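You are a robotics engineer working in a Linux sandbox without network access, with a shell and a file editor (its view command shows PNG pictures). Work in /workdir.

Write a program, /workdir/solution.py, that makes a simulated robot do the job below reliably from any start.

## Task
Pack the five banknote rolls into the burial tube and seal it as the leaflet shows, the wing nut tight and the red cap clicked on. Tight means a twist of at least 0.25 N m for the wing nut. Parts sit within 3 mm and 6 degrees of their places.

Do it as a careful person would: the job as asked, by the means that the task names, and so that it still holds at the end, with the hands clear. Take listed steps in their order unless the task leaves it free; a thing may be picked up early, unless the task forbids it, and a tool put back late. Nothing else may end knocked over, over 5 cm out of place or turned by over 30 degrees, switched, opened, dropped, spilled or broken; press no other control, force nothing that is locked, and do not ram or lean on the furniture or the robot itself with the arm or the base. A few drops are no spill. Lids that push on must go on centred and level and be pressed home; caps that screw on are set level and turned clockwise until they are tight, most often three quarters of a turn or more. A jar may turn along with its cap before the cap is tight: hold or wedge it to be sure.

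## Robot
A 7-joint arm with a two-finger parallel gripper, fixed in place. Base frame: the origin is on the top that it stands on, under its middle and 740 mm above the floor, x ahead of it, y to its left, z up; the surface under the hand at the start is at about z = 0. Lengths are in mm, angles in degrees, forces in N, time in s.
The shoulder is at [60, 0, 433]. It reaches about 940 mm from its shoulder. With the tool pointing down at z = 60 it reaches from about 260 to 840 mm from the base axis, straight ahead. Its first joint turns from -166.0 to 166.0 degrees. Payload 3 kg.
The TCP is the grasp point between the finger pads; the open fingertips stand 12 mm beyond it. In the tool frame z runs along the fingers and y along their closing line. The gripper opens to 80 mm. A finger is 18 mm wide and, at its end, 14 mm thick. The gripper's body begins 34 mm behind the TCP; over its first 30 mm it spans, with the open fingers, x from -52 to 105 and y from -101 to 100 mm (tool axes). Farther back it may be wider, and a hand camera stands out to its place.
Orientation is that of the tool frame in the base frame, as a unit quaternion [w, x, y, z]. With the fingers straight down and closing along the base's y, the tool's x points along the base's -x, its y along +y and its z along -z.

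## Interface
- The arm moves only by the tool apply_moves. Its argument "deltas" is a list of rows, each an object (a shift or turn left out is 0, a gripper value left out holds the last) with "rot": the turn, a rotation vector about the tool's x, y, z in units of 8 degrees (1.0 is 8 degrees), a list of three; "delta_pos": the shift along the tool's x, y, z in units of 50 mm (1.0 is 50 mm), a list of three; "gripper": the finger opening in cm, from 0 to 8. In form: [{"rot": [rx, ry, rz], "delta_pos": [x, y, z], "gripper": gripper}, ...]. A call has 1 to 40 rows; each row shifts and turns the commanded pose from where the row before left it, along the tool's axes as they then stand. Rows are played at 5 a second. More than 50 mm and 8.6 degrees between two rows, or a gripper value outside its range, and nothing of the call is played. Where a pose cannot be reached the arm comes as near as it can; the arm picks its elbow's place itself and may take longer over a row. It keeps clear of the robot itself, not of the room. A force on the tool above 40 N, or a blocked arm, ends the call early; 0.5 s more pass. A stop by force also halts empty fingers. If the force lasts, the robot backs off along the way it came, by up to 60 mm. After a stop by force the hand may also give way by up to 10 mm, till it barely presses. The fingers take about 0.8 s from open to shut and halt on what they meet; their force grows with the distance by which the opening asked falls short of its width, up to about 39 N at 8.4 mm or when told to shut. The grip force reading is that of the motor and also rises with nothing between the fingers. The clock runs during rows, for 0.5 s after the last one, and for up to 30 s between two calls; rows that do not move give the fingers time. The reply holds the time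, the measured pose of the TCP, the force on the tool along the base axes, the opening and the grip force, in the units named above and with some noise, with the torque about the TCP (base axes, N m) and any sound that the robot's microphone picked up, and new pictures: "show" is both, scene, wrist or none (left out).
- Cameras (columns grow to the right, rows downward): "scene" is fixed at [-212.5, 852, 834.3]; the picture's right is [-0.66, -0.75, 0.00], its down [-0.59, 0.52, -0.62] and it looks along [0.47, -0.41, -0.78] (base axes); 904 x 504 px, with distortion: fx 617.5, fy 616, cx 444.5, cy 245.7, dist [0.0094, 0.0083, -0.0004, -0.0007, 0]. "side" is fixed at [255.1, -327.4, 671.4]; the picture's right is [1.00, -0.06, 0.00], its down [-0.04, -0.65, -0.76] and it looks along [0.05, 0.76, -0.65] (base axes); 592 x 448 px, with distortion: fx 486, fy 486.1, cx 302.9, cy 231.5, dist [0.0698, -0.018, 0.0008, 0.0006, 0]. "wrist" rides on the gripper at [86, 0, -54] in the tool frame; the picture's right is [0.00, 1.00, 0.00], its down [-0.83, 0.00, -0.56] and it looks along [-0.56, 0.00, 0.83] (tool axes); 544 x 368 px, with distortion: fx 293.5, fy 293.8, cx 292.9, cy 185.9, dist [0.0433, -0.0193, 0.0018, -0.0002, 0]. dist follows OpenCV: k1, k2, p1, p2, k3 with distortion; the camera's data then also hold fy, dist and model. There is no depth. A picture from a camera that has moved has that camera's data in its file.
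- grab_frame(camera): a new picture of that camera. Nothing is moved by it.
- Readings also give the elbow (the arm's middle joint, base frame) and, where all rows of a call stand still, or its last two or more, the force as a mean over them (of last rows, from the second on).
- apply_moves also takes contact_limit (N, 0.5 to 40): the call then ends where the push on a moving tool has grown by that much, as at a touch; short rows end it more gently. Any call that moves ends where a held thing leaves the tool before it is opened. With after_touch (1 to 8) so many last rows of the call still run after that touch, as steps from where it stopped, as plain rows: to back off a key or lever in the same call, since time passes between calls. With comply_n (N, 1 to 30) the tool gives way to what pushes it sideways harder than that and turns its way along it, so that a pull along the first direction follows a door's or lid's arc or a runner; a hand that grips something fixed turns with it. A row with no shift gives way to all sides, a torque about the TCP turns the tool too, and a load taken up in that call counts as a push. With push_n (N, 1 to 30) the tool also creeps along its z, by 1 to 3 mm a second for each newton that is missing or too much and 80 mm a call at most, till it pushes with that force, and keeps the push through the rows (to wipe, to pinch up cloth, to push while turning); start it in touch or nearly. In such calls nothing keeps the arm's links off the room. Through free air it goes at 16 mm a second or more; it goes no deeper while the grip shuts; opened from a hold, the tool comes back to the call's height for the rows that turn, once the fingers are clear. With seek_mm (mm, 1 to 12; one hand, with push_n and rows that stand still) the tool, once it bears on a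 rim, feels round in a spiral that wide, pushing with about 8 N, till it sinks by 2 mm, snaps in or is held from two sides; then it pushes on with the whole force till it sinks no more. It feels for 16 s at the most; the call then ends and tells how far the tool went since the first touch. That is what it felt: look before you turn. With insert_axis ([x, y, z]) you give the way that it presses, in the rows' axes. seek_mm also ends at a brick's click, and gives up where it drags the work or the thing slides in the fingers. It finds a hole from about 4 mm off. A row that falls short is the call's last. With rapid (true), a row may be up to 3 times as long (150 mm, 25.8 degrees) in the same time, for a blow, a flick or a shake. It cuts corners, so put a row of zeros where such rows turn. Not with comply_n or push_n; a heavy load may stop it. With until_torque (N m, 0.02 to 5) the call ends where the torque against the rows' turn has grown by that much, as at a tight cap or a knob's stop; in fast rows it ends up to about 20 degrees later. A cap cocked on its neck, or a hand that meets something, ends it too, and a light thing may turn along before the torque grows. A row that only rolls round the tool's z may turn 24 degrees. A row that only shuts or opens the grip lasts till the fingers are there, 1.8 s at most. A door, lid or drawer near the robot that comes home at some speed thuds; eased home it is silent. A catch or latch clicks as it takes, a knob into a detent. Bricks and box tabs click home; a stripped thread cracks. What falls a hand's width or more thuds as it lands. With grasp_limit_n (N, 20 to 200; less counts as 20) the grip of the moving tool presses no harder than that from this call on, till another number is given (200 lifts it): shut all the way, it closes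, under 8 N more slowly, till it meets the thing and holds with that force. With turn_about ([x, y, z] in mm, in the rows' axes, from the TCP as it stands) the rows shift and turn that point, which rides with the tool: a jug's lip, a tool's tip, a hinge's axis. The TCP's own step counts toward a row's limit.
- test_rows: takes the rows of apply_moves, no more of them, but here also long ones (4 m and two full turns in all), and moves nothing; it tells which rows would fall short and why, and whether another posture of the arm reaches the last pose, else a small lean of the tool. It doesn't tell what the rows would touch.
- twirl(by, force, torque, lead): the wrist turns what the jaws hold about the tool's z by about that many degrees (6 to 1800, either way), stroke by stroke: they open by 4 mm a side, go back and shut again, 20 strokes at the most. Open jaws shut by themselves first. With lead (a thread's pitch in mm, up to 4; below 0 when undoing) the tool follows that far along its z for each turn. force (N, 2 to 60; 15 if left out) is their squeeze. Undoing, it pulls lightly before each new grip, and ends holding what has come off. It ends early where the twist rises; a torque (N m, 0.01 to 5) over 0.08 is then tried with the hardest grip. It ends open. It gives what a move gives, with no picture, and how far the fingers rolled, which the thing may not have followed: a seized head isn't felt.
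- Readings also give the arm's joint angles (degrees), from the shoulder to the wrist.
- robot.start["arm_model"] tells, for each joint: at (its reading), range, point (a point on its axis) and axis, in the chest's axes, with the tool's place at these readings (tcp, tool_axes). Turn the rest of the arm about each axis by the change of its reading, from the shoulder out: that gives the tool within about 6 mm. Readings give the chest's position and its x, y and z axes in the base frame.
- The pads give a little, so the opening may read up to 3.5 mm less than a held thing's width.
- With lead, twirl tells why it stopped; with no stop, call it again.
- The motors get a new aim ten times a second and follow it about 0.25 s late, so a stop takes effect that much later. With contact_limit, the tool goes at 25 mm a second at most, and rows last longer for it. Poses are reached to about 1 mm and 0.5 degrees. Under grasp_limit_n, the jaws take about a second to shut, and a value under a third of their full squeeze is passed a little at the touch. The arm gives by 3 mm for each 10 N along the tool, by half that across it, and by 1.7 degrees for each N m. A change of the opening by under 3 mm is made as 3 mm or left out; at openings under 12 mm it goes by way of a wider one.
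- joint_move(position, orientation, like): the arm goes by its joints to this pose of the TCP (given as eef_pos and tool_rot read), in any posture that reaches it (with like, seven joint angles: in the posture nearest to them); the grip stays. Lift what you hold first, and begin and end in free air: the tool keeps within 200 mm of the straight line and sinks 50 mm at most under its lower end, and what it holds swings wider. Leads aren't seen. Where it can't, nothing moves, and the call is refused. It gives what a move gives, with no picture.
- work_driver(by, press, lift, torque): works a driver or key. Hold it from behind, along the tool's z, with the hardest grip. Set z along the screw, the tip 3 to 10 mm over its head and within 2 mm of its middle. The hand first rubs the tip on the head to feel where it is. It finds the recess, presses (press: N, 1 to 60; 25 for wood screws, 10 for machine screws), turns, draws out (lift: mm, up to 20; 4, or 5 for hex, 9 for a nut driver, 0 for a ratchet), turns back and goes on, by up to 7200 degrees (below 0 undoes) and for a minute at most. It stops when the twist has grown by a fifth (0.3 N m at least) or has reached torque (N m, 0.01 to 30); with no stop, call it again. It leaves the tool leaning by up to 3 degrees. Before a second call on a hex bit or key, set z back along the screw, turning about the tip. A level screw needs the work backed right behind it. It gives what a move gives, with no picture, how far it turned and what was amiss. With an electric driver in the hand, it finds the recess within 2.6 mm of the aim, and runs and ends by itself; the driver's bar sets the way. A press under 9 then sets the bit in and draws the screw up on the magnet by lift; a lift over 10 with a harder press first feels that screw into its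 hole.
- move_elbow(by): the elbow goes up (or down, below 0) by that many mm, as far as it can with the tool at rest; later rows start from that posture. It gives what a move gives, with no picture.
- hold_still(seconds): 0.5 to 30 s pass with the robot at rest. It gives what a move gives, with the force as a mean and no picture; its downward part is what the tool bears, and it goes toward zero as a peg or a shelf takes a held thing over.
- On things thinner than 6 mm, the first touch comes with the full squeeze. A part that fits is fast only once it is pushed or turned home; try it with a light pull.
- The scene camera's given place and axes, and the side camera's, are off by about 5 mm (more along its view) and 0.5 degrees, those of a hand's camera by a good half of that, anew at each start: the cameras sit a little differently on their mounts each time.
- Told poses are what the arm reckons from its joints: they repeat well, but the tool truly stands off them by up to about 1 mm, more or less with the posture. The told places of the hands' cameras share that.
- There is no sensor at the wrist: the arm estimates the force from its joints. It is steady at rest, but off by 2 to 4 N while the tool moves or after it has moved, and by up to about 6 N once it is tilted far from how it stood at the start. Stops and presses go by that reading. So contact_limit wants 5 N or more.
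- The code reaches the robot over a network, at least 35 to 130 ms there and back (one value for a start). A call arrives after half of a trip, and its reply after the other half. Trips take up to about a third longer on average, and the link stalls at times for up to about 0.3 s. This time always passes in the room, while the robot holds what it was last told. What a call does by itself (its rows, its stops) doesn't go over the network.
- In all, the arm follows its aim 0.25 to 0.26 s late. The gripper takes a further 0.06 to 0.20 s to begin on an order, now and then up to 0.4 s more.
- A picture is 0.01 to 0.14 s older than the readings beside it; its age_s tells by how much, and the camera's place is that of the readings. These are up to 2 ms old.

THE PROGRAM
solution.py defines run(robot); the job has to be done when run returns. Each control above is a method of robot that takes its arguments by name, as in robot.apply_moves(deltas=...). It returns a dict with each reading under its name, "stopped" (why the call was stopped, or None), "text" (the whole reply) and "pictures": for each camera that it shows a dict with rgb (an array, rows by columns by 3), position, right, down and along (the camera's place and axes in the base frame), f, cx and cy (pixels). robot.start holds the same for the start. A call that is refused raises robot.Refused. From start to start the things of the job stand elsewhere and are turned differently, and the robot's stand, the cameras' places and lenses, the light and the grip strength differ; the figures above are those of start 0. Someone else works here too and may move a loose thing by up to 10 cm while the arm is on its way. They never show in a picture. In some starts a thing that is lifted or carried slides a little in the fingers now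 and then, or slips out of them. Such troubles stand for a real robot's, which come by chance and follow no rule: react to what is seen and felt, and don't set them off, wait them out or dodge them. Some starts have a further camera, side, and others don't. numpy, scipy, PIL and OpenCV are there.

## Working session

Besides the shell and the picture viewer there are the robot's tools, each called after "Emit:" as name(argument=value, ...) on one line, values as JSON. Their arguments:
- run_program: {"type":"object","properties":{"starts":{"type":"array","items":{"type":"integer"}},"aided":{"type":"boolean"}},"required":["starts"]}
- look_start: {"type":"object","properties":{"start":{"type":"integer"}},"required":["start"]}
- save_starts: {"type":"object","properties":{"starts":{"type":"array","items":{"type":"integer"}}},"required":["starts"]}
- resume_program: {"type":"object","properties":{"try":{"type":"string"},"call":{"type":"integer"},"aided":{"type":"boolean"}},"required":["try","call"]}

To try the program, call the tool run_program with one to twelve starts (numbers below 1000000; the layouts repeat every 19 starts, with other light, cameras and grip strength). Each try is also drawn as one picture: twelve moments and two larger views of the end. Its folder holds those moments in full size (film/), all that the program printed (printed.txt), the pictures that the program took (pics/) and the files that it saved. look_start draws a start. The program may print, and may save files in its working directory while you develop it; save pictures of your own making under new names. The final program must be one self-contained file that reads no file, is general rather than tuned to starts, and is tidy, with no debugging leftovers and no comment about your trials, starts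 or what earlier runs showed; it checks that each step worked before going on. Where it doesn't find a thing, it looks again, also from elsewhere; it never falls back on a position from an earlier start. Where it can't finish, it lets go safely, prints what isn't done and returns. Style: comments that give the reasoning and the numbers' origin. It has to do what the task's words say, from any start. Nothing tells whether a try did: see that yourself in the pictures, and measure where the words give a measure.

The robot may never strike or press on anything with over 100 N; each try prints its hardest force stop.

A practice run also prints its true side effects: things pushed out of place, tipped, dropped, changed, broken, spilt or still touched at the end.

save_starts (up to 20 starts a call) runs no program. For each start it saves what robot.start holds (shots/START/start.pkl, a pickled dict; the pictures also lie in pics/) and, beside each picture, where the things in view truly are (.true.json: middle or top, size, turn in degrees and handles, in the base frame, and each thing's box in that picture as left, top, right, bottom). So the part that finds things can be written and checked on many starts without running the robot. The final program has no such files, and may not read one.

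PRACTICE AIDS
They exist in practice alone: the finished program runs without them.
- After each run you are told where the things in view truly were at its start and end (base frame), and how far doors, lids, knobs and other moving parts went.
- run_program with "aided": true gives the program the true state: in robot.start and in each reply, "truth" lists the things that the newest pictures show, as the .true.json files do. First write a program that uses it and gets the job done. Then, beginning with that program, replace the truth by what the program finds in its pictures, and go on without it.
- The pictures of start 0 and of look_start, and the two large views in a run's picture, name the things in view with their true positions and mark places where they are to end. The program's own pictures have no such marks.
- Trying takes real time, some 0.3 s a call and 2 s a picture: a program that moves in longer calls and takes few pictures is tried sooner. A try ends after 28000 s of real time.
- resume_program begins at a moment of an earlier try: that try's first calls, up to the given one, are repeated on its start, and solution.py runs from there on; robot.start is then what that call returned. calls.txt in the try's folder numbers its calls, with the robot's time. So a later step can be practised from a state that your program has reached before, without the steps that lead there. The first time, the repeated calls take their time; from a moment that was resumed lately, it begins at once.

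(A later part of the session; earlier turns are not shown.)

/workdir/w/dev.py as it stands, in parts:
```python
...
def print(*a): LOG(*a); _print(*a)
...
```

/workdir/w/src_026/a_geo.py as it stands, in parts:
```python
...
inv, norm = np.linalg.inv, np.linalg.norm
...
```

Emit:
run_program(starts=[114,115,116,117,118,119,120,121,122,123,124,125], aided=false)

```text
start 114: the program ran to its end; ended at 908 s after 413 calls; force stops 0; side effects: none; picture: runs/026_start114/film.png
truly, at the start (base frame, mm): seal ring middle [388.0, 560.0, 17.0], turned -90.0 degrees; drying puck middle [218.0, 470.0, 15.0], turned -90.0 degrees; roll carrier middle [240.0, 570.0, 32.0], turned -90.0 degrees; orange banknote roll middle [397.0, 734.0, 41.0], turned 163.0 degrees; orange banknote roll middle [265.0, 740.0, 41.0], turned 0.0 degrees; orange banknote roll middle [318.0, 695.0, 41.0], turned -90.0 degrees; orange banknote roll middle [293.0, 787.0, 12.0], turned -174.0 degrees; orange banknote roll middle [123.0, 728.0, 12.0], turned -90.0 degrees; drain pipe middle [388.0, 240.0, 63.0], turned -90.0 degrees; tube lid middle [240.0, 225.0, 24.0], turned -90.0 degrees; sealing washer middle [393.0, 69.0, 13.0], turned -176.0 degrees; wing nut middle [322.0, 56.0, 19.0], turned -107.0 degrees; rod cap middle [450.0, 111.0, 16.0], turned -165.0 degrees; burial tube leaflet middle [583.0, 400.0, 133.0], turned -90.0 degrees; tube foot middle [348.0, 400.0, 101.0], turned -90.0 degrees; green parts board middle [318.0, 400.0, 8.0], turned -90.0 degrees
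truly, at the end (base frame, mm): seal ring middle [348.0, 400.0, 21.0], turned -91.0 degrees; drying puck middle [348.0, 401.0, 39.0], turned -110.0 degrees; roll carrier middle [347.0, 400.0, 70.0], turned -92.0 degrees; orange banknote roll middle [319.0, 422.0, 83.0], turned 21.0 degrees; orange banknote roll middle [356.0, 367.0, 83.0], turned 80.0 degrees; orange banknote roll middle [318.0, 381.0, 83.0], turned 38.0 degrees; orange banknote roll middle [360.0, 433.0, 83.0], turned 44.0 degrees; orange banknote roll middle [383.0, 398.0, 83.0], turned 37.0 degrees; drain pipe middle [348.0, 400.0, 79.0], turned -122.0 degrees; tube lid middle [348.0, 400.0, 140.0], turned -131.0 degrees; sealing washer middle [348.0, 400.0, 160.0], turned -151.0 degrees; wing nut middle [348.0, 400.0, 176.0], turned -143.0 degrees; rod cap middle [348.0, 400.0, 197.0], turned 149.0 degrees; tube foot middle [348.0, 400.0, 101.0], turned -91.0 degrees; green parts board middle [318.0, 400.0, 8.0], turned -90.0 degrees; burial tube leaflet middle [583.0, 400.0, 133.0], turned -90.0 degrees
Trouble with the roll: the roll is not where it was.
The tube is packed and sealed.

start 115: the program ran to its end; ended at 1032 s after 486 calls; force stops 0; side effects: none; picture: runs/026_start115/film.png
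truly, at the start (base frame, mm): seal ring middle [352.0, -197.0, 17.0], turned -135.0 degrees; drying puck middle [168.0, -153.0, 15.0], turned 51.0 degrees; roll carrier middle [255.0, -85.0, 32.0], turned -135.0 degrees; orange banknote roll middle [493.0, -231.0, 12.0], turned -140.0 degrees; orange banknote roll middle [437.0, -91.0, 41.0], turned -135.0 degrees; orange banknote roll middle [568.0, -177.0, 12.0], turned -133.0 degrees; orange banknote roll middle [255.0, 81.0, 12.0], turned -131.0 degrees; orange banknote roll middle [420.0, -16.0, 41.0], turned 52.0 degrees; drain pipe middle [96.0, -444.0, 63.0], turned -43.0 degrees; tube lid middle [11.0, -329.0, 24.0], turned -135.0 degrees; sealing washer middle [69.0, -563.0, 13.0], turned 126.0 degrees; wing nut middle [-23.0, -498.0, 19.0], turned 91.0 degrees; rod cap middle [-58.0, -566.0, 8.0], turned 1.0 degrees; burial tube leaflet middle [377.0, -447.0, 133.0], turned -135.0 degrees; tube foot middle [211.0, -281.0, 101.0], turned -135.0 degrees; green parts board middle [189.0, -260.0, 8.0], turned -135.0 degrees
truly, at the end (base frame, mm): seal ring middle [211.0, -282.0, 21.0], turned 141.0 degrees; drying puck middle [211.0, -281.0, 39.0], turned -4.0 degrees; roll carrier middle [211.0, -281.0, 70.0], turned -134.0 degrees; orange banknote roll middle [195.0, -312.0, 83.0], turned -91.0 degrees; orange banknote roll middle [205.0, -247.0, 83.0], turned -70.0 degrees; orange banknote roll middle [242.0, -264.0, 83.0], turned 139.0 degrees; orange banknote roll middle [235.0, -305.0, 83.0], turned 127.0 degrees; orange banknote roll middle [177.0, -275.0, 83.0], turned -83.0 degrees; drain pipe middle [212.0, -282.0, 79.0], turned -18.0 degrees; tube lid middle [211.0, -282.0, 140.0],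 turned -117.0 degrees; sealing washer middle [211.0, -281.0, 160.0], turned 150.0 degrees; wing nut middle [211.0, -282.0, 176.0], turned 144.0 degrees; rod cap middle [211.0, -282.0, 197.0], turned -80.0 degrees; tube foot middle [211.0, -282.0, 101.0], turned -135.0 degrees; green parts board middle [189.0, -260.0, 8.0], turned -135.0 degrees; burial tube leaflet middle [377.0, -447.0, 133.0], turned -135.0 degrees
Trouble with the roll: the roll is not where it was.
Trouble with the lid: the lid is not between the fingers.
The nut is not yet as it should be.
The tube is packed and sealed.

start 116: the program ran to its end; ended at 868 s after 410 calls; force stops 0; side effects: none; picture: runs/026_start116/film.png
truly, at the start (base frame, mm): seal ring middle [388.0, 110.0, 17.0], turned -90.0 degrees; drying puck middle [241.0, -5.0, 15.0], turned -16.0 degrees; roll carrier middle [240.0, 120.0, 32.0], turned -90.0 degrees; orange banknote roll middle [270.0, 298.0, 41.0], turned 28.0 degrees; orange banknote roll middle [480.0, 310.0, 33.0], turned 94.0 degrees; orange banknote roll middle [500.0, 216.0, 12.0], turned 90.0 degrees; orange banknote roll middle [402.0, 288.0, 41.0], turned 91.0 degrees; orange banknote roll middle [184.0, 289.0, 41.0], turned 159.0 degrees; drain pipe middle [388.0, -210.0, 63.0], turned -90.0 degrees; tube lid middle [240.0, -225.0, 24.0], turned -90.0 degrees; sealing washer middle [443.0, -315.0, 13.0], turned 73.0 degrees; wing nut middle [204.0, -411.0, 11.0], turned 14.0 degrees; rod cap middle [464.0, -373.0, 16.0], turned -102.0 degrees; burial tube leaflet middle [583.0, -50.0, 133.0], turned -90.0 degrees; tube foot middle [348.0, -50.0, 101.0], turned -90.0 degrees; green parts board middle [318.0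, -50.0, 8.0], turned -90.0 degrees
truly, at the end (base frame, mm): seal ring middle [349.0, -50.0, 21.0], turned -161.0 degrees; drying puck middle [348.0, -49.0, 39.0], turned 113.0 degrees; roll carrier middle [347.0, -50.0, 70.0], turned -91.0 degrees; orange banknote roll middle [320.0, -29.0, 83.0], turned 57.0 degrees; orange banknote roll middle [357.0, -83.0, 83.0], turned 33.0 degrees; orange banknote roll middle [381.0, -50.0, 83.0], turned -124.0 degrees; orange banknote roll middle [358.0, -16.0, 83.0], turned 81.0 degrees; orange banknote roll middle [319.0, -70.0, 83.0], turned -1.0 degrees; drain pipe middle [348.0, -50.0, 79.0], turned -100.0 degrees; tube lid middle [348.0, -50.0, 140.0], turned -56.0 degrees; sealing washer middle [348.0, -50.0, 160.0], turned 126.0 degrees; wing nut middle [348.0, -50.0, 176.0], turned 43.0 degrees; rod cap middle [348.0, -50.0, 197.0], turned -74.0 degrees; tube foot middle [348.0, -50.0, 101.0], turned -91.0 degrees; green parts board middle [318.0, -50.0, 8.0], turned -90.0 degrees; burial tube leaflet middle [583.0, -50.0, 133.0], turned -90.0 degrees
The tube is packed and sealed.

start 117: the program ran to its end; ended at 918 s after 431 calls; force stops 0; side effects: none; picture: runs/026_start117/film.png
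truly, at the start (base frame, mm): seal ring middle [388.0, 210.0, 17.0], turned -90.0 degrees; drying puck middle [236.0, 10.0, 15.0], turned -41.0 degrees; roll carrier middle [240.0, 220.0, 32.0], turned -90.0 degrees; orange banknote roll middle [509.0, 302.0, 12.0], turned 90.0 degrees; orange banknote roll middle [357.0, 386.0, 41.0], turned -147.0 degrees; orange banknote roll middle [294.0, 370.0, 41.0], turned -90.0 degrees; orange banknote roll middle [180.0, 371.0, 41.0], turned 57.0 degrees; orange banknote roll middle [240.0, 393.0, 41.0], turned 44.0 degrees; drain pipe middle [388.0, -110.0, 63.0], turned -90.0 degrees; tube lid middle [240.0, -125.0, 24.0], turned -90.0 degrees; sealing washer middle [290.0, -297.0, 13.0], turned -118.0 degrees; wing nut middle [197.0, -329.0, 8.0], turned 13.0 degrees; rod cap middle [434.0, -292.0, 16.0], turned 170.0 degrees; burial tube leaflet middle [583.0, 50.0, 133.0], turned -90.0 degrees; tube foot middle [348.0, 50.0, 101.0], turned -90.0 degrees; green parts board middle [318.0, 50.0, 8.0], turned -90.0 degrees
truly, at the end (base frame, mm): seal ring middle [348.0, 50.0, 21.0], turned -121.0 degrees; drying puck middle [348.0, 50.0, 39.0], turned 162.0 degrees; roll carrier middle [347.0, 50.0, 70.0], turned -91.0 degrees; orange banknote roll middle [382.0, 48.0, 83.0], turned -88.0 degrees; orange banknote roll middle [318.0, 29.0, 83.0], turned 81.0 degrees; orange banknote roll middle [319.0, 70.0, 83.0], turned -40.0 degrees; orange banknote roll middle [357.0, 16.0, 83.0], turned -34.0 degrees; orange banknote roll middle [358.0, 82.0, 83.0], turned 2.0 degrees; drain pipe middle [347.0, 50.0, 79.0], turned -69.0 degrees; tube lid middle [347.0, 49.0, 140.0], turned -60.0 degrees; sealing washer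 middle [348.0, 50.0, 160.0], turned -68.0 degrees; wing nut middle [348.0, 50.0, 176.0], turned 166.0 degrees; rod cap middle [348.0, 50.0, 197.0], turned 42.0 degrees; tube foot middle [348.0, 50.0, 101.0], turned -91.0 degrees; green parts board middle [318.0, 50.0, 8.0], turned -90.0 degrees; burial tube leaflet middle [583.0, 50.0, 133.0], turned -90.0 degrees
Trouble with the roll: the roll does not go down to its place.
The tube is packed and sealed.

start 118: the program ran to its end; ended at 895 s after 430 calls; force stops 0; side effects: none; picture: runs/026_start118/film.png
truly, at the start (base frame, mm): seal ring middle [388.0, 160.0, 17.0], turned -90.0 degrees; drying puck middle [226.0, -51.0, 15.0], turned 175.0 degrees; roll carrier middle [240.0, 170.0, 32.0], turned -90.0 degrees; orange banknote roll middle [286.0, 392.0, 12.0], turned -8.0 degrees; orange banknote roll middle [373.0, 295.0, 41.0], turned -90.0 degrees; orange banknote roll middle [318.0, 295.0, 41.0], turned -90.0 degrees; orange banknote roll middle [361.0, 349.0, 41.0], turned -147.0 degrees; orange banknote roll middle [377.0, 398.0, 12.0], turned 2.0 degrees; drain pipe middle [375.0, -185.0, 63.0], turned 9.0 degrees; tube lid middle [240.0, -175.0, 24.0], turned -90.0 degrees; sealing washer middle [387.0, -295.0, 13.0], turned -113.0 degrees; wing nut middle [495.0, -330.0, 9.0], turned 85.0 degrees; rod cap middle [209.0, -385.0, 7.0], turned -1.0 degrees; burial tube leaflet middle [583.0, 0.0, 133.0], turned -90.0 degrees; tube foot middle [348.0, 0.0, 101.0], turned -90.0 degrees; green parts board middle [318.0, 0.0, 8.0], turned -90.0 degrees
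truly, at the end (base frame, mm): seal ring middle [348.0, 0.0, 21.0], turned -131.0 degrees; drying puck middle [348.0, 1.0, 39.0], turned -168.0 degrees; roll carrier middle [349.0, 0.0, 70.0], turned -90.0 degrees; orange banknote roll middle [359.0, 33.0, 83.0], turned -154.0 degrees; orange banknote roll middle [360.0, -33.0, 83.0], turned -151.0 degrees; orange banknote roll middle [320.0, -21.0, 83.0], turned 89.0 degrees; orange banknote roll middle [321.0, 20.0, 83.0], turned -107.0 degrees; orange banknote roll middle [384.0, -1.0, 83.0], turned 68.0 degrees; drain pipe middle [348.0, 0.0, 79.0], turned 37.0 degrees; tube lid middle [348.0, 0.0, 140.0], turned -60.0 degrees; sealing washer middle [348.0, 1.0, 160.0], turned -80.0 degrees; wing nut middle [348.0, 0.0, 176.0], turned -163.0 degrees; rod cap middle [348.0, 0.0, 197.0], turned 103.0 degrees; tube foot middle [348.0, 0.0, 101.0], turned -91.0 degrees; green parts board middle [318.0, 0.0, 8.0], turned -90.0 degrees; burial tube leaflet middle [583.0, 0.0, 133.0], turned -90.0 degrees
Trouble with the puck: the puck is not where it was.
The tube is packed and sealed.

start 119: the program ran to its end; ended at 975 s after 460 calls; force stops 0; side effects: none; picture: runs/026_start119/film.png
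truly, at the start (base frame, mm): seal ring middle [387.0, -161.0, 17.0], turned -135.0 degrees; drying puck middle [221.0, -122.0, 15.0], turned -139.0 degrees; roll carrier middle [290.0, -50.0, 32.0], turned -135.0 degrees; orange banknote roll middle [503.0, -141.0, 41.0], turned 40.0 degrees; orange banknote roll middle [520.0, 45.0, 12.0], turned 136.0 degrees; orange banknote roll middle [602.0, -133.0, 12.0], turned -131.0 degrees; orange banknote roll middle [393.0, 90.0, 41.0], turned -39.0 degrees; orange banknote roll middle [516.0, -41.0, 41.0], turned -118.0 degrees; drain pipe middle [175.0, -368.0, 63.0], turned 38.0 degrees; tube lid middle [46.0, -293.0, 24.0], turned -135.0 degrees; sealing washer middle [-116.0, -397.0, 9.0], turned 60.0 degrees; wing nut middle [98.0, -551.0, 19.0], turned 125.0 degrees; rod cap middle [13.0, -504.0, 16.0], turned -154.0 degrees; burial tube leaflet middle [412.0, -412.0, 133.0], turned -135.0 degrees; tube foot middle [246.0, -246.0, 101.0], turned -135.0 degrees; green parts board middle [225.0, -225.0, 8.0], turned -135.0 degrees
truly, at the end (base frame, mm): seal ring middle [246.0, -246.0, 21.0], turned 129.0 degrees; drying puck middle [247.0, -246.0, 39.0], turned -71.0 degrees; roll carrier middle [246.0, -246.0, 70.0], turned -130.0 degrees; orange banknote roll middle [275.0, -227.0, 83.0], turned 98.0 degrees; orange banknote roll middle [233.0, -279.0, 83.0], turned 101.0 degrees; orange banknote roll middle [273.0, -269.0, 83.0], turned 82.0 degrees; orange banknote roll middle [237.0, -212.0, 83.0], turned -5.0 degrees; orange banknote roll middle [211.0, -244.0, 83.0], turned 103.0 degrees; drain pipe middle [246.0, -246.0, 79.0], turned -34.0 degrees; tube lid middle [246.0, -246.0, 140.0],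 turned 55.0 degrees; sealing washer middle [246.0, -246.0, 160.0], turned -95.0 degrees; wing nut middle [246.0, -246.0, 176.0], turned 152.0 degrees; rod cap middle [246.0, -246.0, 197.0], turned -59.0 degrees; tube foot middle [246.0, -246.0, 101.0], turned -136.0 degrees; green parts board middle [225.0, -225.0, 8.0], turned -135.0 degrees; burial tube leaflet middle [412.0, -412.0, 133.0], turned -135.0 degrees
Trouble with the puck: no clear way for the arm.
Trouble with the roll: the hand did not arrive (stopped in row 7: the held thing left the tool; the commanded pose is now the measured one).
Trouble with the lid: the lid is not between the fingers.
The tube is packed and sealed.

start 120: the program ran to its end; ended at 835 s after 387 calls; force stops 0; side effects: none; picture: runs/026_start120/film.png
truly, at the start (base frame, mm): seal ring middle [388.0, 210.0, 17.0], turned -90.0 degrees; drying puck middle [218.0, 120.0, 15.0], turned -90.0 degrees; roll carrier middle [240.0, 220.0, 32.0], turned -90.0 degrees; orange banknote roll middle [465.0, 385.0, 41.0], turned 9.0 degrees; orange banknote roll middle [373.0, 345.0, 41.0], turned -90.0 degrees; orange banknote roll middle [320.0, 382.0, 41.0], turned 22.0 degrees; orange banknote roll middle [262.0, 377.0, 41.0], turned 33.0 degrees; orange banknote roll middle [170.0, 345.0, 41.0], turned 18.0 degrees; drain pipe middle [388.0, -121.0, 63.0], turned -139.0 degrees; tube lid middle [240.0, -125.0, 24.0], turned -90.0 degrees; sealing washer middle [262.0, -305.0, 11.0], turned 112.0 degrees; wing nut middle [441.0, -285.0, 19.0], turned 178.0 degrees; rod cap middle [317.0, -297.0, 15.0], turned 17.0 degrees
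truly, at the end (base frame, mm): seal ring middle [348.0, 50.0, 21.0], turned -120.0 degrees; drying puck middle [347.0, 51.0, 39.0], turned -91.0 degrees; roll carrier middle [348.0, 51.0, 70.0], turned -90.0 degrees; orange banknote roll middle [383.0, 51.0, 83.0], turned -31.0 degrees; orange banknote roll middle [320.0, 71.0, 83.0], turned 0.0 degrees; orange banknote roll middle [359.0, 85.0, 83.0], turned -8.0 degrees; orange banknote roll middle [360.0, 17.0, 83.0], turned -50.0 degrees; orange banknote roll middle [319.0, 30.0, 83.0], turned -121.0 degrees; drain pipe middle [348.0, 50.0, 79.0], turned -128.0 degrees; tube lid middle [348.0, 50.0, 140.0], turned -60.0 degrees; sealing washer middle [347.0, 50.0, 160.0], turned 13.0 degrees; wing nut middle [348.0, 50.0, 176.0], turned -156.0 degrees; rod cap middle [348.0, 50.0, 197.0], turned -23.0 degrees; tube foot middle [348.0, 50.0, 101.0], turned -91.0 degrees; green parts board middle [318.0, 50.0, 8.0], turned -90.0 degrees; burial tube leaflet middle [583.0, 50.0, 133.0], turned -90.0 degrees
Trouble with the nut: the hand did not arrive (stopped in row 7: the held thing left the tool; the commanded pose is now the measured one).
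The tube is packed and sealed.

start 121: the program ran to its end; ended at 920 s after 414 calls; force stops 0; side effects: none; picture: runs/026_start121/film.png
truly, at the start (base frame, mm): seal ring middle [388.0, 560.0, 17.0], turned -90.0 degrees; drying puck middle [233.0, 464.0, 15.0], turned -40.0 degrees; roll carrier middle [240.0, 570.0, 32.0], turned -90.0 degrees; orange banknote roll middle [425.0, 729.0, 41.0], turned 170.0 degrees; orange banknote roll middle [455.0, 661.0, 41.0], turned -3.0 degrees; orange banknote roll middle [295.0, 737.0, 41.0], turned 123.0 degrees; orange banknote roll middle [132.0, 699.0, 12.0], turned -91.0 degrees; orange banknote roll middle [216.0, 801.0, 12.0], turned 0.0 degrees; drain pipe middle [388.0, 240.0, 63.0], turned -90.0 degrees; tube lid middle [240.0, 225.0, 24.0], turned -90.0 degrees; sealing washer middle [386.0, 47.0, 11.0], turned 30.0 degrees; wing nut middle [450.0, 39.0, 14.0], turned -110.0 degrees; rod cap middle [293.0, 60.0, 16.0], turned -101.0 degrees; tube foot middle [348.0, 400.0, 101.0], turned -90.0 degrees; green parts board middle [318.0, 400.0, 8.0], turned -90.0 degrees; burial tube leaflet middle [583.0, 400.0, 133.0], turned -90.0 degrees
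truly, at the end (base frame, mm): seal ring middle [347.0, 400.0, 21.0], turned -132.0 degrees; drying puck middle [348.0, 400.0, 39.0], turned 9.0 degrees; roll carrier middle [348.0, 399.0, 70.0], turned -91.0 degrees; orange banknote roll middle [320.0, 421.0, 83.0], turned -39.0 degrees; orange banknote roll middle [319.0, 379.0, 83.0], turned 88.0 degrees; orange banknote roll middle [359.0, 366.0, 83.0], turned -146.0 degrees; orange banknote roll middle [383.0, 399.0, 83.0], turned 17.0 degrees; orange banknote roll middle [359.0, 432.0, 83.0], turned 151.0 degrees; drain pipe middle [348.0, 400.0, 79.0], turned -110.0 degrees; tube lid middle [348.0, 400.0, 140.0], turned -141.0 degrees; sealing washer middle [348.0, 400.0, 160.0], turned -178.0 degrees; wing nut middle [348.0, 400.0, 176.0], turned 177.0 degrees; rod cap middle [348.0, 400.0, 197.0], turned -143.0 degrees; tube foot middle [348.0, 400.0, 101.0], turned -91.0 degrees; green parts board middle [318.0, 400.0, 8.0], turned -90.0 degrees; burial tube leaflet middle [583.0, 400.0, 133.0], turned -90.0 degrees
Trouble with the cap: the cap is not where it was.
The tube is packed and sealed.

start 122: the program ran to its end; ended at 808 s after 397 calls; force stops 0; side effects: none; picture: runs/026_start122/film.png
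truly, at the start (base frame, mm): seal ring middle [388.0, 460.0, 17.0], turned -90.0 degrees; drying puck middle [218.0, 370.0, 15.0], turned -90.0 degrees; roll carrier middle [240.0, 470.0, 32.0], turned -90.0 degrees; orange banknote roll middle [124.0, 622.0, 12.0], turned 91.0 degrees; orange banknote roll middle [508.0, 555.0, 12.0], turned -92.0 degrees; orange banknote roll middle [370.0, 649.0, 41.0], turned 121.0 degrees; orange banknote roll middle [300.0, 643.0, 41.0], turned -22.0 degrees; orange banknote roll middle [478.0, 660.0, 33.0], turned 29.0 degrees; drain pipe middle [388.0, 140.0, 63.0], turned -90.0 degrees; tube lid middle [240.0, 125.0, 24.0], turned -90.0 degrees; sealing washer middle [370.0, 5.0, 13.0], turned 135.0 degrees; wing nut middle [442.0, 52.0, 19.0], turned 3.0 degrees; rod cap middle [349.0, -49.0, 16.0], turned -1.0 degrees; tube foot middle [348.0, 300.0, 101.0], turned -90.0 degrees; green parts board middle [318.0, 300.0, 8.0], turned -90.0 degrees
truly, at the end (base frame, mm): seal ring middle [348.0, 300.0, 21.0], turned -101.0 degrees; drying puck middle [348.0, 301.0, 39.0], turned -50.0 degrees; roll carrier middle [347.0, 300.0, 70.0], turned -92.0 degrees; orange banknote roll middle [382.0, 300.0, 83.0], turned 128.0 degrees; orange banknote roll middle [359.0, 333.0, 83.0], turned 119.0 degrees; orange banknote roll middle [357.0, 267.0, 83.0], turned -149.0 degrees; orange banknote roll middle [318.0, 280.0, 83.0], turned 77.0 degrees; orange banknote roll middle [319.0, 321.0, 83.0], turned -114.0 degrees; drain pipe middle [348.0, 300.0, 79.0], turned -81.0 degrees; tube lid middle [347.0, 300.0, 140.0], turned -81.0 degrees; sealing washer middle [348.0, 300.0, 160.0], turned 175.0 degrees; wing nut middle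 [348.0, 300.0, 176.0], turned 36.0 degrees; rod cap middle [348.0, 300.0, 197.0], turned 33.0 degrees; tube foot middle [348.0, 300.0, 101.0], turned -91.0 degrees; green parts board middle [318.0, 300.0, 8.0], turned -90.0 degrees; burial tube leaflet middle [583.0, 300.0, 133.0], turned -90.0 degrees
The tube is packed and sealed.

start 123: the program ran to its end; ended at 819 s after 392 calls; force stops 0; side effects: none; picture: runs/026_start123/film.png
truly, at the start (base frame, mm): seal ring middle [388.0, 160.0, 17.0], turned -90.0 degrees; drying puck middle [218.0, 70.0, 15.0], turned -90.0 degrees; roll carrier middle [240.0, 170.0, 32.0], turned -90.0 degrees; orange banknote roll middle [367.0, 341.0, 41.0], turned 82.0 degrees; orange banknote roll middle [191.0, 340.0, 41.0], turned 172.0 degrees; orange banknote roll middle [448.0, 342.0, 41.0], turned -77.0 degrees; orange banknote roll middle [312.0, 400.0, 12.0], turned 177.0 degrees; orange banknote roll middle [208.0, 295.0, 41.0], turned -90.0 degrees; drain pipe middle [395.0, -186.0, 63.0], turned 11.0 degrees; tube lid middle [240.0, -175.0, 24.0], turned -90.0 degrees; sealing washer middle [313.0, -338.0, 13.0], turned -41.0 degrees; wing nut middle [366.0, -327.0, 19.0], turned 89.0 degrees; rod cap middle [466.0, -304.0, 16.0], turned 128.0 degrees; burial tube leaflet middle [583.0, 0.0, 133.0], turned -90.0 degrees; tube foot middle [348.0, 0.0, 101.0], turned -90.0 degrees; green parts board middle [318.0, 0.0, 8.0], turned -90.0 degrees
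truly, at the end (base frame, mm): seal ring middle [349.0, 0.0, 21.0], turned -141.0 degrees; drying puck middle [348.0, 0.0, 39.0], turned -101.0 degrees; roll carrier middle [348.0, 1.0, 70.0], turned -91.0 degrees; orange banknote roll middle [358.0, -33.0, 83.0], turned 18.0 degrees; orange banknote roll middle [320.0, 22.0, 83.0], turned -159.0 degrees; orange banknote roll middle [360.0, 35.0, 83.0], turned -103.0 degrees; orange banknote roll middle [384.0, 0.0, 83.0], turned -47.0 degrees; orange banknote roll middle [320.0, -19.0, 83.0], turned 130.0 degrees; drain pipe middle [348.0, 0.0, 79.0], turned 27.0 degrees; tube lid middle [349.0, 0.0, 140.0], turned -55.0 degrees; sealing washer middle [348.0, 0.0, 160.0], turned 2.0 degrees; wing nut middle [348.0, 0.0, 176.0], turned 28.0 degrees; rod cap middle [348.0, 0.0, 197.0], turned -60.0 degrees; tube foot middle [348.0, 0.0, 101.0], turned -91.0 degrees; green parts board middle [318.0, 0.0, 8.0], turned -90.0 degrees; burial tube leaflet middle [583.0, 0.0, 133.0], turned -90.0 degrees
The tube is packed and sealed.

start 124: the program ran to its end; ended at 790 s after 387 calls; force stops 0; side effects: none; picture: runs/026_start124/film.png
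truly, at the start (base frame, mm): seal ring middle [458.0, -91.0, 17.0], turned -135.0 degrees; drying puck middle [247.0, -79.0, 15.0], turned -154.0 degrees; roll carrier middle [361.0, 21.0, 32.0], turned -135.0 degrees; orange banknote roll middle [681.0, 22.0, 12.0], turned 134.0 degrees; orange banknote roll middle [532.0, 49.0, 41.0], turned -78.0 degrees; orange banknote roll middle [598.0, 29.0, 41.0], turned 97.0 degrees; orange banknote roll middle [593.0, 106.0, 12.0], turned -44.0 degrees; orange banknote roll middle [470.0, 152.0, 41.0], turned 124.0 degrees; drain pipe middle [232.0, -317.0, 63.0], turned -135.0 degrees; tube lid middle [117.0, -223.0, 24.0], turned -135.0 degrees; sealing washer middle [134.0, -458.0, 13.0], turned -147.0 degrees; wing nut middle [-24.0, -297.0, 19.0], turned 8.0 degrees; rod cap middle [60.0, -373.0, 16.0], turned 163.0 degrees; tube foot middle [317.0, -175.0, 101.0], turned -135.0 degrees; green parts board middle [296.0, -154.0, 8.0], turned -135.0 degrees; burial tube leaflet middle [483.0, -341.0, 133.0], turned -135.0 degrees
truly, at the end (base frame, mm): seal ring middle [317.0, -175.0, 21.0], turned -179.0 degrees; drying puck middle [316.0, -175.0, 39.0], turned 161.0 degrees; roll carrier middle [317.0, -176.0, 70.0], turned -137.0 degrees; orange banknote roll middle [341.0, -202.0, 83.0], turned -126.0 degrees; orange banknote roll middle [300.0, -207.0, 83.0], turned -156.0 degrees; orange banknote roll middle [313.0, -141.0, 83.0], turned -160.0 degrees; orange banknote roll middle [349.0, -162.0, 83.0], turned 70.0 degrees; orange banknote roll middle [282.0, -169.0, 83.0], turned -23.0 degrees; drain pipe middle [317.0, -176.0, 79.0], turned -119.0 degrees; tube lid middle [317.0, -176.0, 140.0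], turned -101.0 degrees; sealing washer middle [316.0, -176.0, 160.0], turned -93.0 degrees; wing nut middle [317.0, -175.0, 176.0], turned 13.0 degrees; rod cap middle [317.0, -175.0, 197.0], turned -85.0 degrees; tube foot middle [317.0, -175.0, 101.0], turned -136.0 degrees; green parts board middle [296.0, -154.0, 8.0], turned -135.0 degrees; burial tube leaflet middle [483.0, -341.0, 133.0], turned -135.0 degrees
The tube is packed and sealed.

start 125: the program ran to its end; ended at 875 s after 414 calls; force stops 0; side effects: none; picture: runs/026_start125/film.png
truly, at the start (base frame, mm): seal ring middle [388.0, 160.0, 17.0], turned -90.0 degrees; drying puck middle [218.0, 70.0, 15.0], turned -90.0 degrees; roll carrier middle [240.0, 170.0, 32.0], turned -90.0 degrees; orange banknote roll middle [405.0, 346.0, 41.0], turned -45.0 degrees; orange banknote roll middle [277.0, 340.0, 41.0], turned -144.0 degrees; orange banknote roll middle [323.0, 327.0, 41.0], turned -176.0 degrees; orange banknote roll middle [512.0, 259.0, 12.0], turned 90.0 degrees; orange banknote roll middle [244.0, 395.0, 12.0], turned 178.0 degrees; drain pipe middle [388.0, -160.0, 63.0], turned -90.0 degrees; tube lid middle [240.0, -175.0, 24.0], turned -90.0 degrees; sealing washer middle [207.0, -297.0, 13.0], turned -179.0 degrees; wing nut middle [370.0, -327.0, 19.0], turned 2.0 degrees; rod cap middle [186.0, -336.0, 16.0], turned 24.0 degrees; burial tube leaflet middle [583.0, 0.0, 133.0], turned -90.0 degrees; tube foot middle [348.0, 0.0, 101.0], turned -90.0 degrees; green parts board middle [318.0, 0.0, 8.0], turned -90.0 degrees
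truly, at the end (base frame, mm): seal ring middle [348.0, 0.0, 21.0], turned -161.0 degrees; drying puck middle [347.0, 0.0, 39.0], turned -108.0 degrees; roll carrier middle [347.0, 0.0, 70.0], turned -90.0 degrees; orange banknote roll middle [318.0, 20.0, 83.0], turned 5.0 degrees; orange banknote roll middle [358.0, 33.0, 83.0], turned 176.0 degrees; orange banknote roll middle [319.0, -21.0, 83.0], turned 84.0 degrees; orange banknote roll middle [381.0, 0.0, 83.0], turned -157.0 degrees; orange banknote roll middle [358.0, -33.0, 83.0], turned -100.0 degrees; drain pipe middle [347.0, -1.0, 79.0], turned -79.0 degrees; tube lid middle [347.0, -1.0, 140.0], turned -60.0 degrees; sealing washer middle [347.0, 0.0, 160.0], turned -129.0 degrees; wing nut middle [348.0, 0.0, 176.0], turned 54.0 degrees; rod cap middle [348.0, 0.0, 197.0], turned 16.0 degrees; tube foot middle [348.0, 0.0, 101.0], turned -90.0 degrees; green parts board middle [318.0, 0.0, 8.0], turned -90.0 degrees; burial tube leaflet middle [583.0, 0.0, 133.0], turned -90.0 degrees
Trouble with the nut: the nut is not where it was.
The tube is packed and sealed.
```

```bash
cd /workdir; md5sum solution.py; ls runs/026_start119 | head; ls runs/026_start119/pics | wc -l; ls runs/026_start119/pics | tail -4; ls runs/026_start119/film | head -20; head -5 runs/026_start119/calls.txt; cat runs/026_start119/printed.txt; cat runs/026_start119/pics/$(ls runs/026_start119/pics | grep json | tail -1) | cut -c1-600
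```

```text
861e2cfb41533207407d0a0dda04e997  solution.py
calls.txt
film
film.png
pics
printed.txt
solution.py
236
496_wrist.json
496_wrist.png
503_wrist.json
503_wrist.png
00_0s.png
01_53s.png
02_105s.png
03_157s.png
04_207s.png
05_261s.png
06_343s.png
07_426s.png
08_534s.png
09_662s.png
10_828s.png
11_975s.png
1 2.1 s joint_move
2 2.9 s apply_moves
3 4.3 s joint_move
4 5.1 s apply_moves
5 7.0 s joint_move
Trouble with the puck: no clear way for the arm.
Trouble with the roll: the hand did not arrive (stopped in row 7: the held thing left the tool; the commanded pose is now the measured one).
Trouble with the lid: the lid is not between the fingers.
The tube is packed and sealed.
{"position": [245.1, -331.5, 324.2], "right": [-1.0, 0.0008, -0.0015], "down": [-0.0002, 0.8233, 0.5676], "along": [0.0017, 0.5676, -0.8233], "f": 293.5, "cx": 292.9, "cy": 185.9, "fy": 293.8, "dist": [0.0433, -0.0193, 0.0018, -0.0002, 0], "model": "radial", "age_s": 0.027}
```

View /workdir/runs/026_start119/film.png

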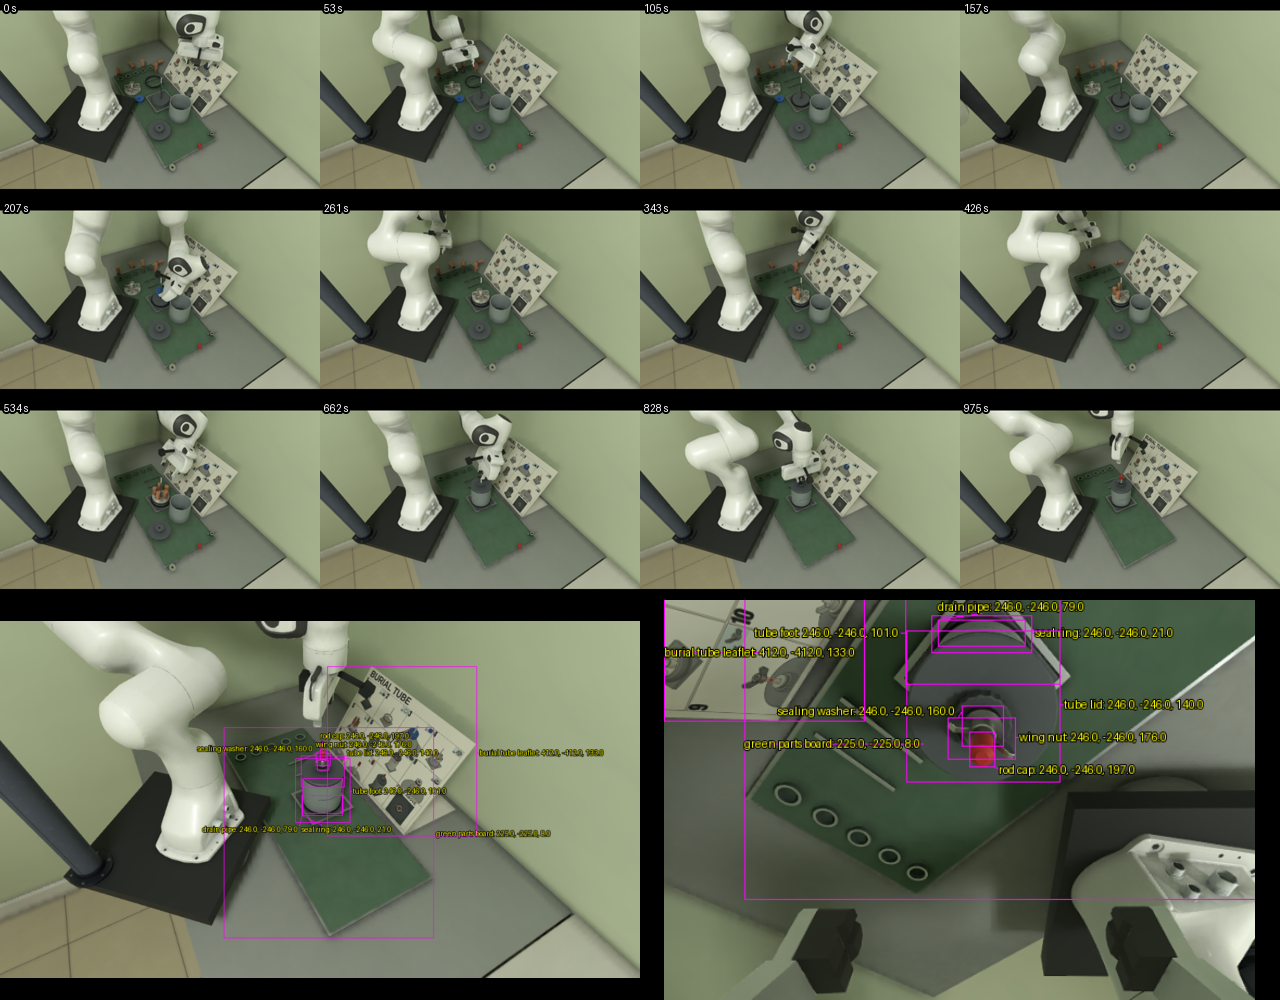

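```bash
cd /workdir; cat > w/meas.py <<'E'
import numpy as np
def meas(D):
    for s,(foot,fy,by,cy,rolls) in D.items():
        out=[]
        for ref in (fy,by):
            a=np.radians(ref+90+72*np.arange(5)); cups=np.array(foot)+35.1*np.c_[np.cos(a),np.sin(a)]
            out.append(max(np.linalg.norm(cups-r,axis=1).min() for r in np.array(rolls)))
        print(s,'carrier vs foot %+d, vs board %+d; worst roll vs foot %.1f, vs board %.1f'%((cy-fy+36)%72-36,(cy-by+36)%72-36,*out))
E
python3 - <<'E'
import sys; sys.path.insert(0,'w')
from meas import meas
meas({114:((348,400),-91,-90,-92,[(319,422),(356,367),(318,381),(360,433),(383,398)]),
115:((211,-281.5),-135,-135,-134,[(195,-312),(205,-247),(242,-264),(235,-305),(177,-275)]),
116:((348,-50),-91,-90,-91,[(320,-29),(357,-83),(381,-50),(358,-16),(319,-70)]),
117:((348,50),-91,-90,-91,[(382,48),(318,29),(319,70),(357,16),(358,82)]),
118:((348,0),-91,-90,-90,[(359,33),(360,-33),(320,-21),(321,20),(384,-1)]),
119:((246,-246),-136,-135,-130,[(275,-227),(233,-279),(273,-269),(237,-212),(211,-244)]),
120:((348,50),-91,-90,-90,[(383,51),(320,71),(359,85),(360,17),(319,30)]),
121:((348,400),-91,-90,-91,[(320,421),(319,379),(359,366),(383,399),(359,432)]),
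122:((348,300),-91,-90,-92,[(382,300),(359,333),(357,267),(318,280),(319,321)]),
123:((348,0),-91,-90,-91,[(358,-33),(320,22),(360,35),(384,0),(320,-19)]),
124:((317,-175),-136,-135,-137,[(341,-202),(300,-207),(313,-141),(349,-162),(282,-169)]),
125:((348,0),-90,-90,-90,[(318,20),(358,33),(319,-21),(381,0),(358,-33)])})
E
grep -h "square" runs/0{19,20,23}_*/log.txt | sed 's/.*off=//' | tr '\n' ' '; echo; ls runs/026_start119/pics | grep png | tr '\n' ' ' | sed 's/_wrist.png//g'; echo; cat w/mos.py
```

```text
114 carrier vs foot -1, vs board -2; worst roll vs foot 2.3, vs board 2.9
115 carrier vs foot +1, vs board +1; worst roll vs foot 1.6, vs board 1.6
116 carrier vs foot +0, vs board -1; worst roll vs foot 2.2, vs board 2.1
117 carrier vs foot +0, vs board -1; worst roll vs foot 1.9, vs board 2.3
118 carrier vs foot +1, vs board +0; worst roll vs foot 1.8, vs board 1.5
119 carrier vs foot +6, vs board +5; worst roll vs foot 4.4, vs board 3.8
120 carrier vs foot +1, vs board +0; worst roll vs foot 1.9, vs board 1.6
121 carrier vs foot +0, vs board -1; worst roll vs foot 1.3, vs board 1.4
122 carrier vs foot -1, vs board -2; worst roll vs foot 1.4, vs board 1.9
123 carrier vs foot +0, vs board -1; worst roll vs foot 1.9, vs board 2.0
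124 carrier vs foot -1, vs board -2; worst roll vs foot 2.4, vs board 3.0
125 carrier vs foot +0, vs board +0; worst roll vs foot 2.1, vs board 2.1
-0.13 -1.38 0.57 -1.07 -1.16 0.59 -1.39 Stopped: seven attempts with the roll failed. Not done: put the roll on, square the carrier, put the pipe on, put the lid on, put the washer on, put the nut on, tighten the nut, put the cap on, click the cap home. 1.5 -0.25 -0.44 -0.71 0.06 0.9 -1.18 -0.75 0.53 1.48 -0.37 Stopped: seven attempts with the roll failed. Not done: put the roll on, square the carrier, put the pipe on, put the lid on, put the washer on, put the nut on, tighten the nut, put the cap on, click the cap home. -1.07 0.37 0.48 -0.19 
000_scene.png 000_side.png 000 002 004 007 009 012 014 017 019 022 024 031 034 040 046 050 053 055 066 075 077 084 086 092 094 096 103 106 112 115 117 123 126 132 135 138 141 143 151 154 158 161 165 167 173 175 180 182 185 187 189 193 195 198 200 209 211 213 215 218 220 227 229 234 237 239 242 245 253 260 262 268 270 274 277 280 282 284 290 292 299 301 303 311 313 316 318 324 326 332 334 338 340 343 345 351 353 359 361 364 367 369 375 377 382 384 468 471 474 477 479 487 489 494 496 503 
import cv2,sys,glob,numpy as np
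def mos(files,out,cols=3,sc=1.0,crop=None,gain=True):
    ims=[]
    for f in files:
        im=cv2.imread(f) if isinstance(f,str) else f
        if crop: im=im[crop[1]:crop[3],crop[0]:crop[2]]
        im=cv2.resize(im,None,fx=sc,fy=sc,interpolation=cv2.INTER_CUBIC)
        if gain: im=(255*(im/255.)**.7).astype(np.uint8)
        if isinstance(f,str): cv2.putText(im,f.split('/')[-1][:-4],(3,14),0,.5,(0,255,255),1)
        ims.append(im)
    h=max(i.shape[0] for i in ims); w=max(i.shape[1] for i in ims)
    rows=(len(ims)+cols-1)//cols
    M=np.zeros((rows*h,cols*w,3),np.uint8)
    for k,i in enumerate(ims): M[k//cols*h:k//cols*h+i.shape[0],k%cols*w:k%cols*w+i.shape[1]]=i
    cv2.imwrite(out,M)
if __name__=='__main__':
    import argparse
    p=argparse.ArgumentParser(); p.add_argument('f',nargs='+'); p.add_argument('-c',type=int,default=3); p.add_argument('-s',type=float,default=1); p.add_argument('-o',default='/workdir/w/m.png'); p.add_argument('-r',type=int,nargs=4)
    a=p.parse_args(); mos(a.f,a.o,a.c,a.s,a.r)
```

```bash
cd /workdir; P=runs/026_start119/pics; python3 w/mos.py $(for n in 282 284 290 292 299 301 303 311 313 316 318 324 326 332 334 338; do echo $P/${n}_wrist.png; done) -c 4 -s 0.7
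```

```text
(no output)
```

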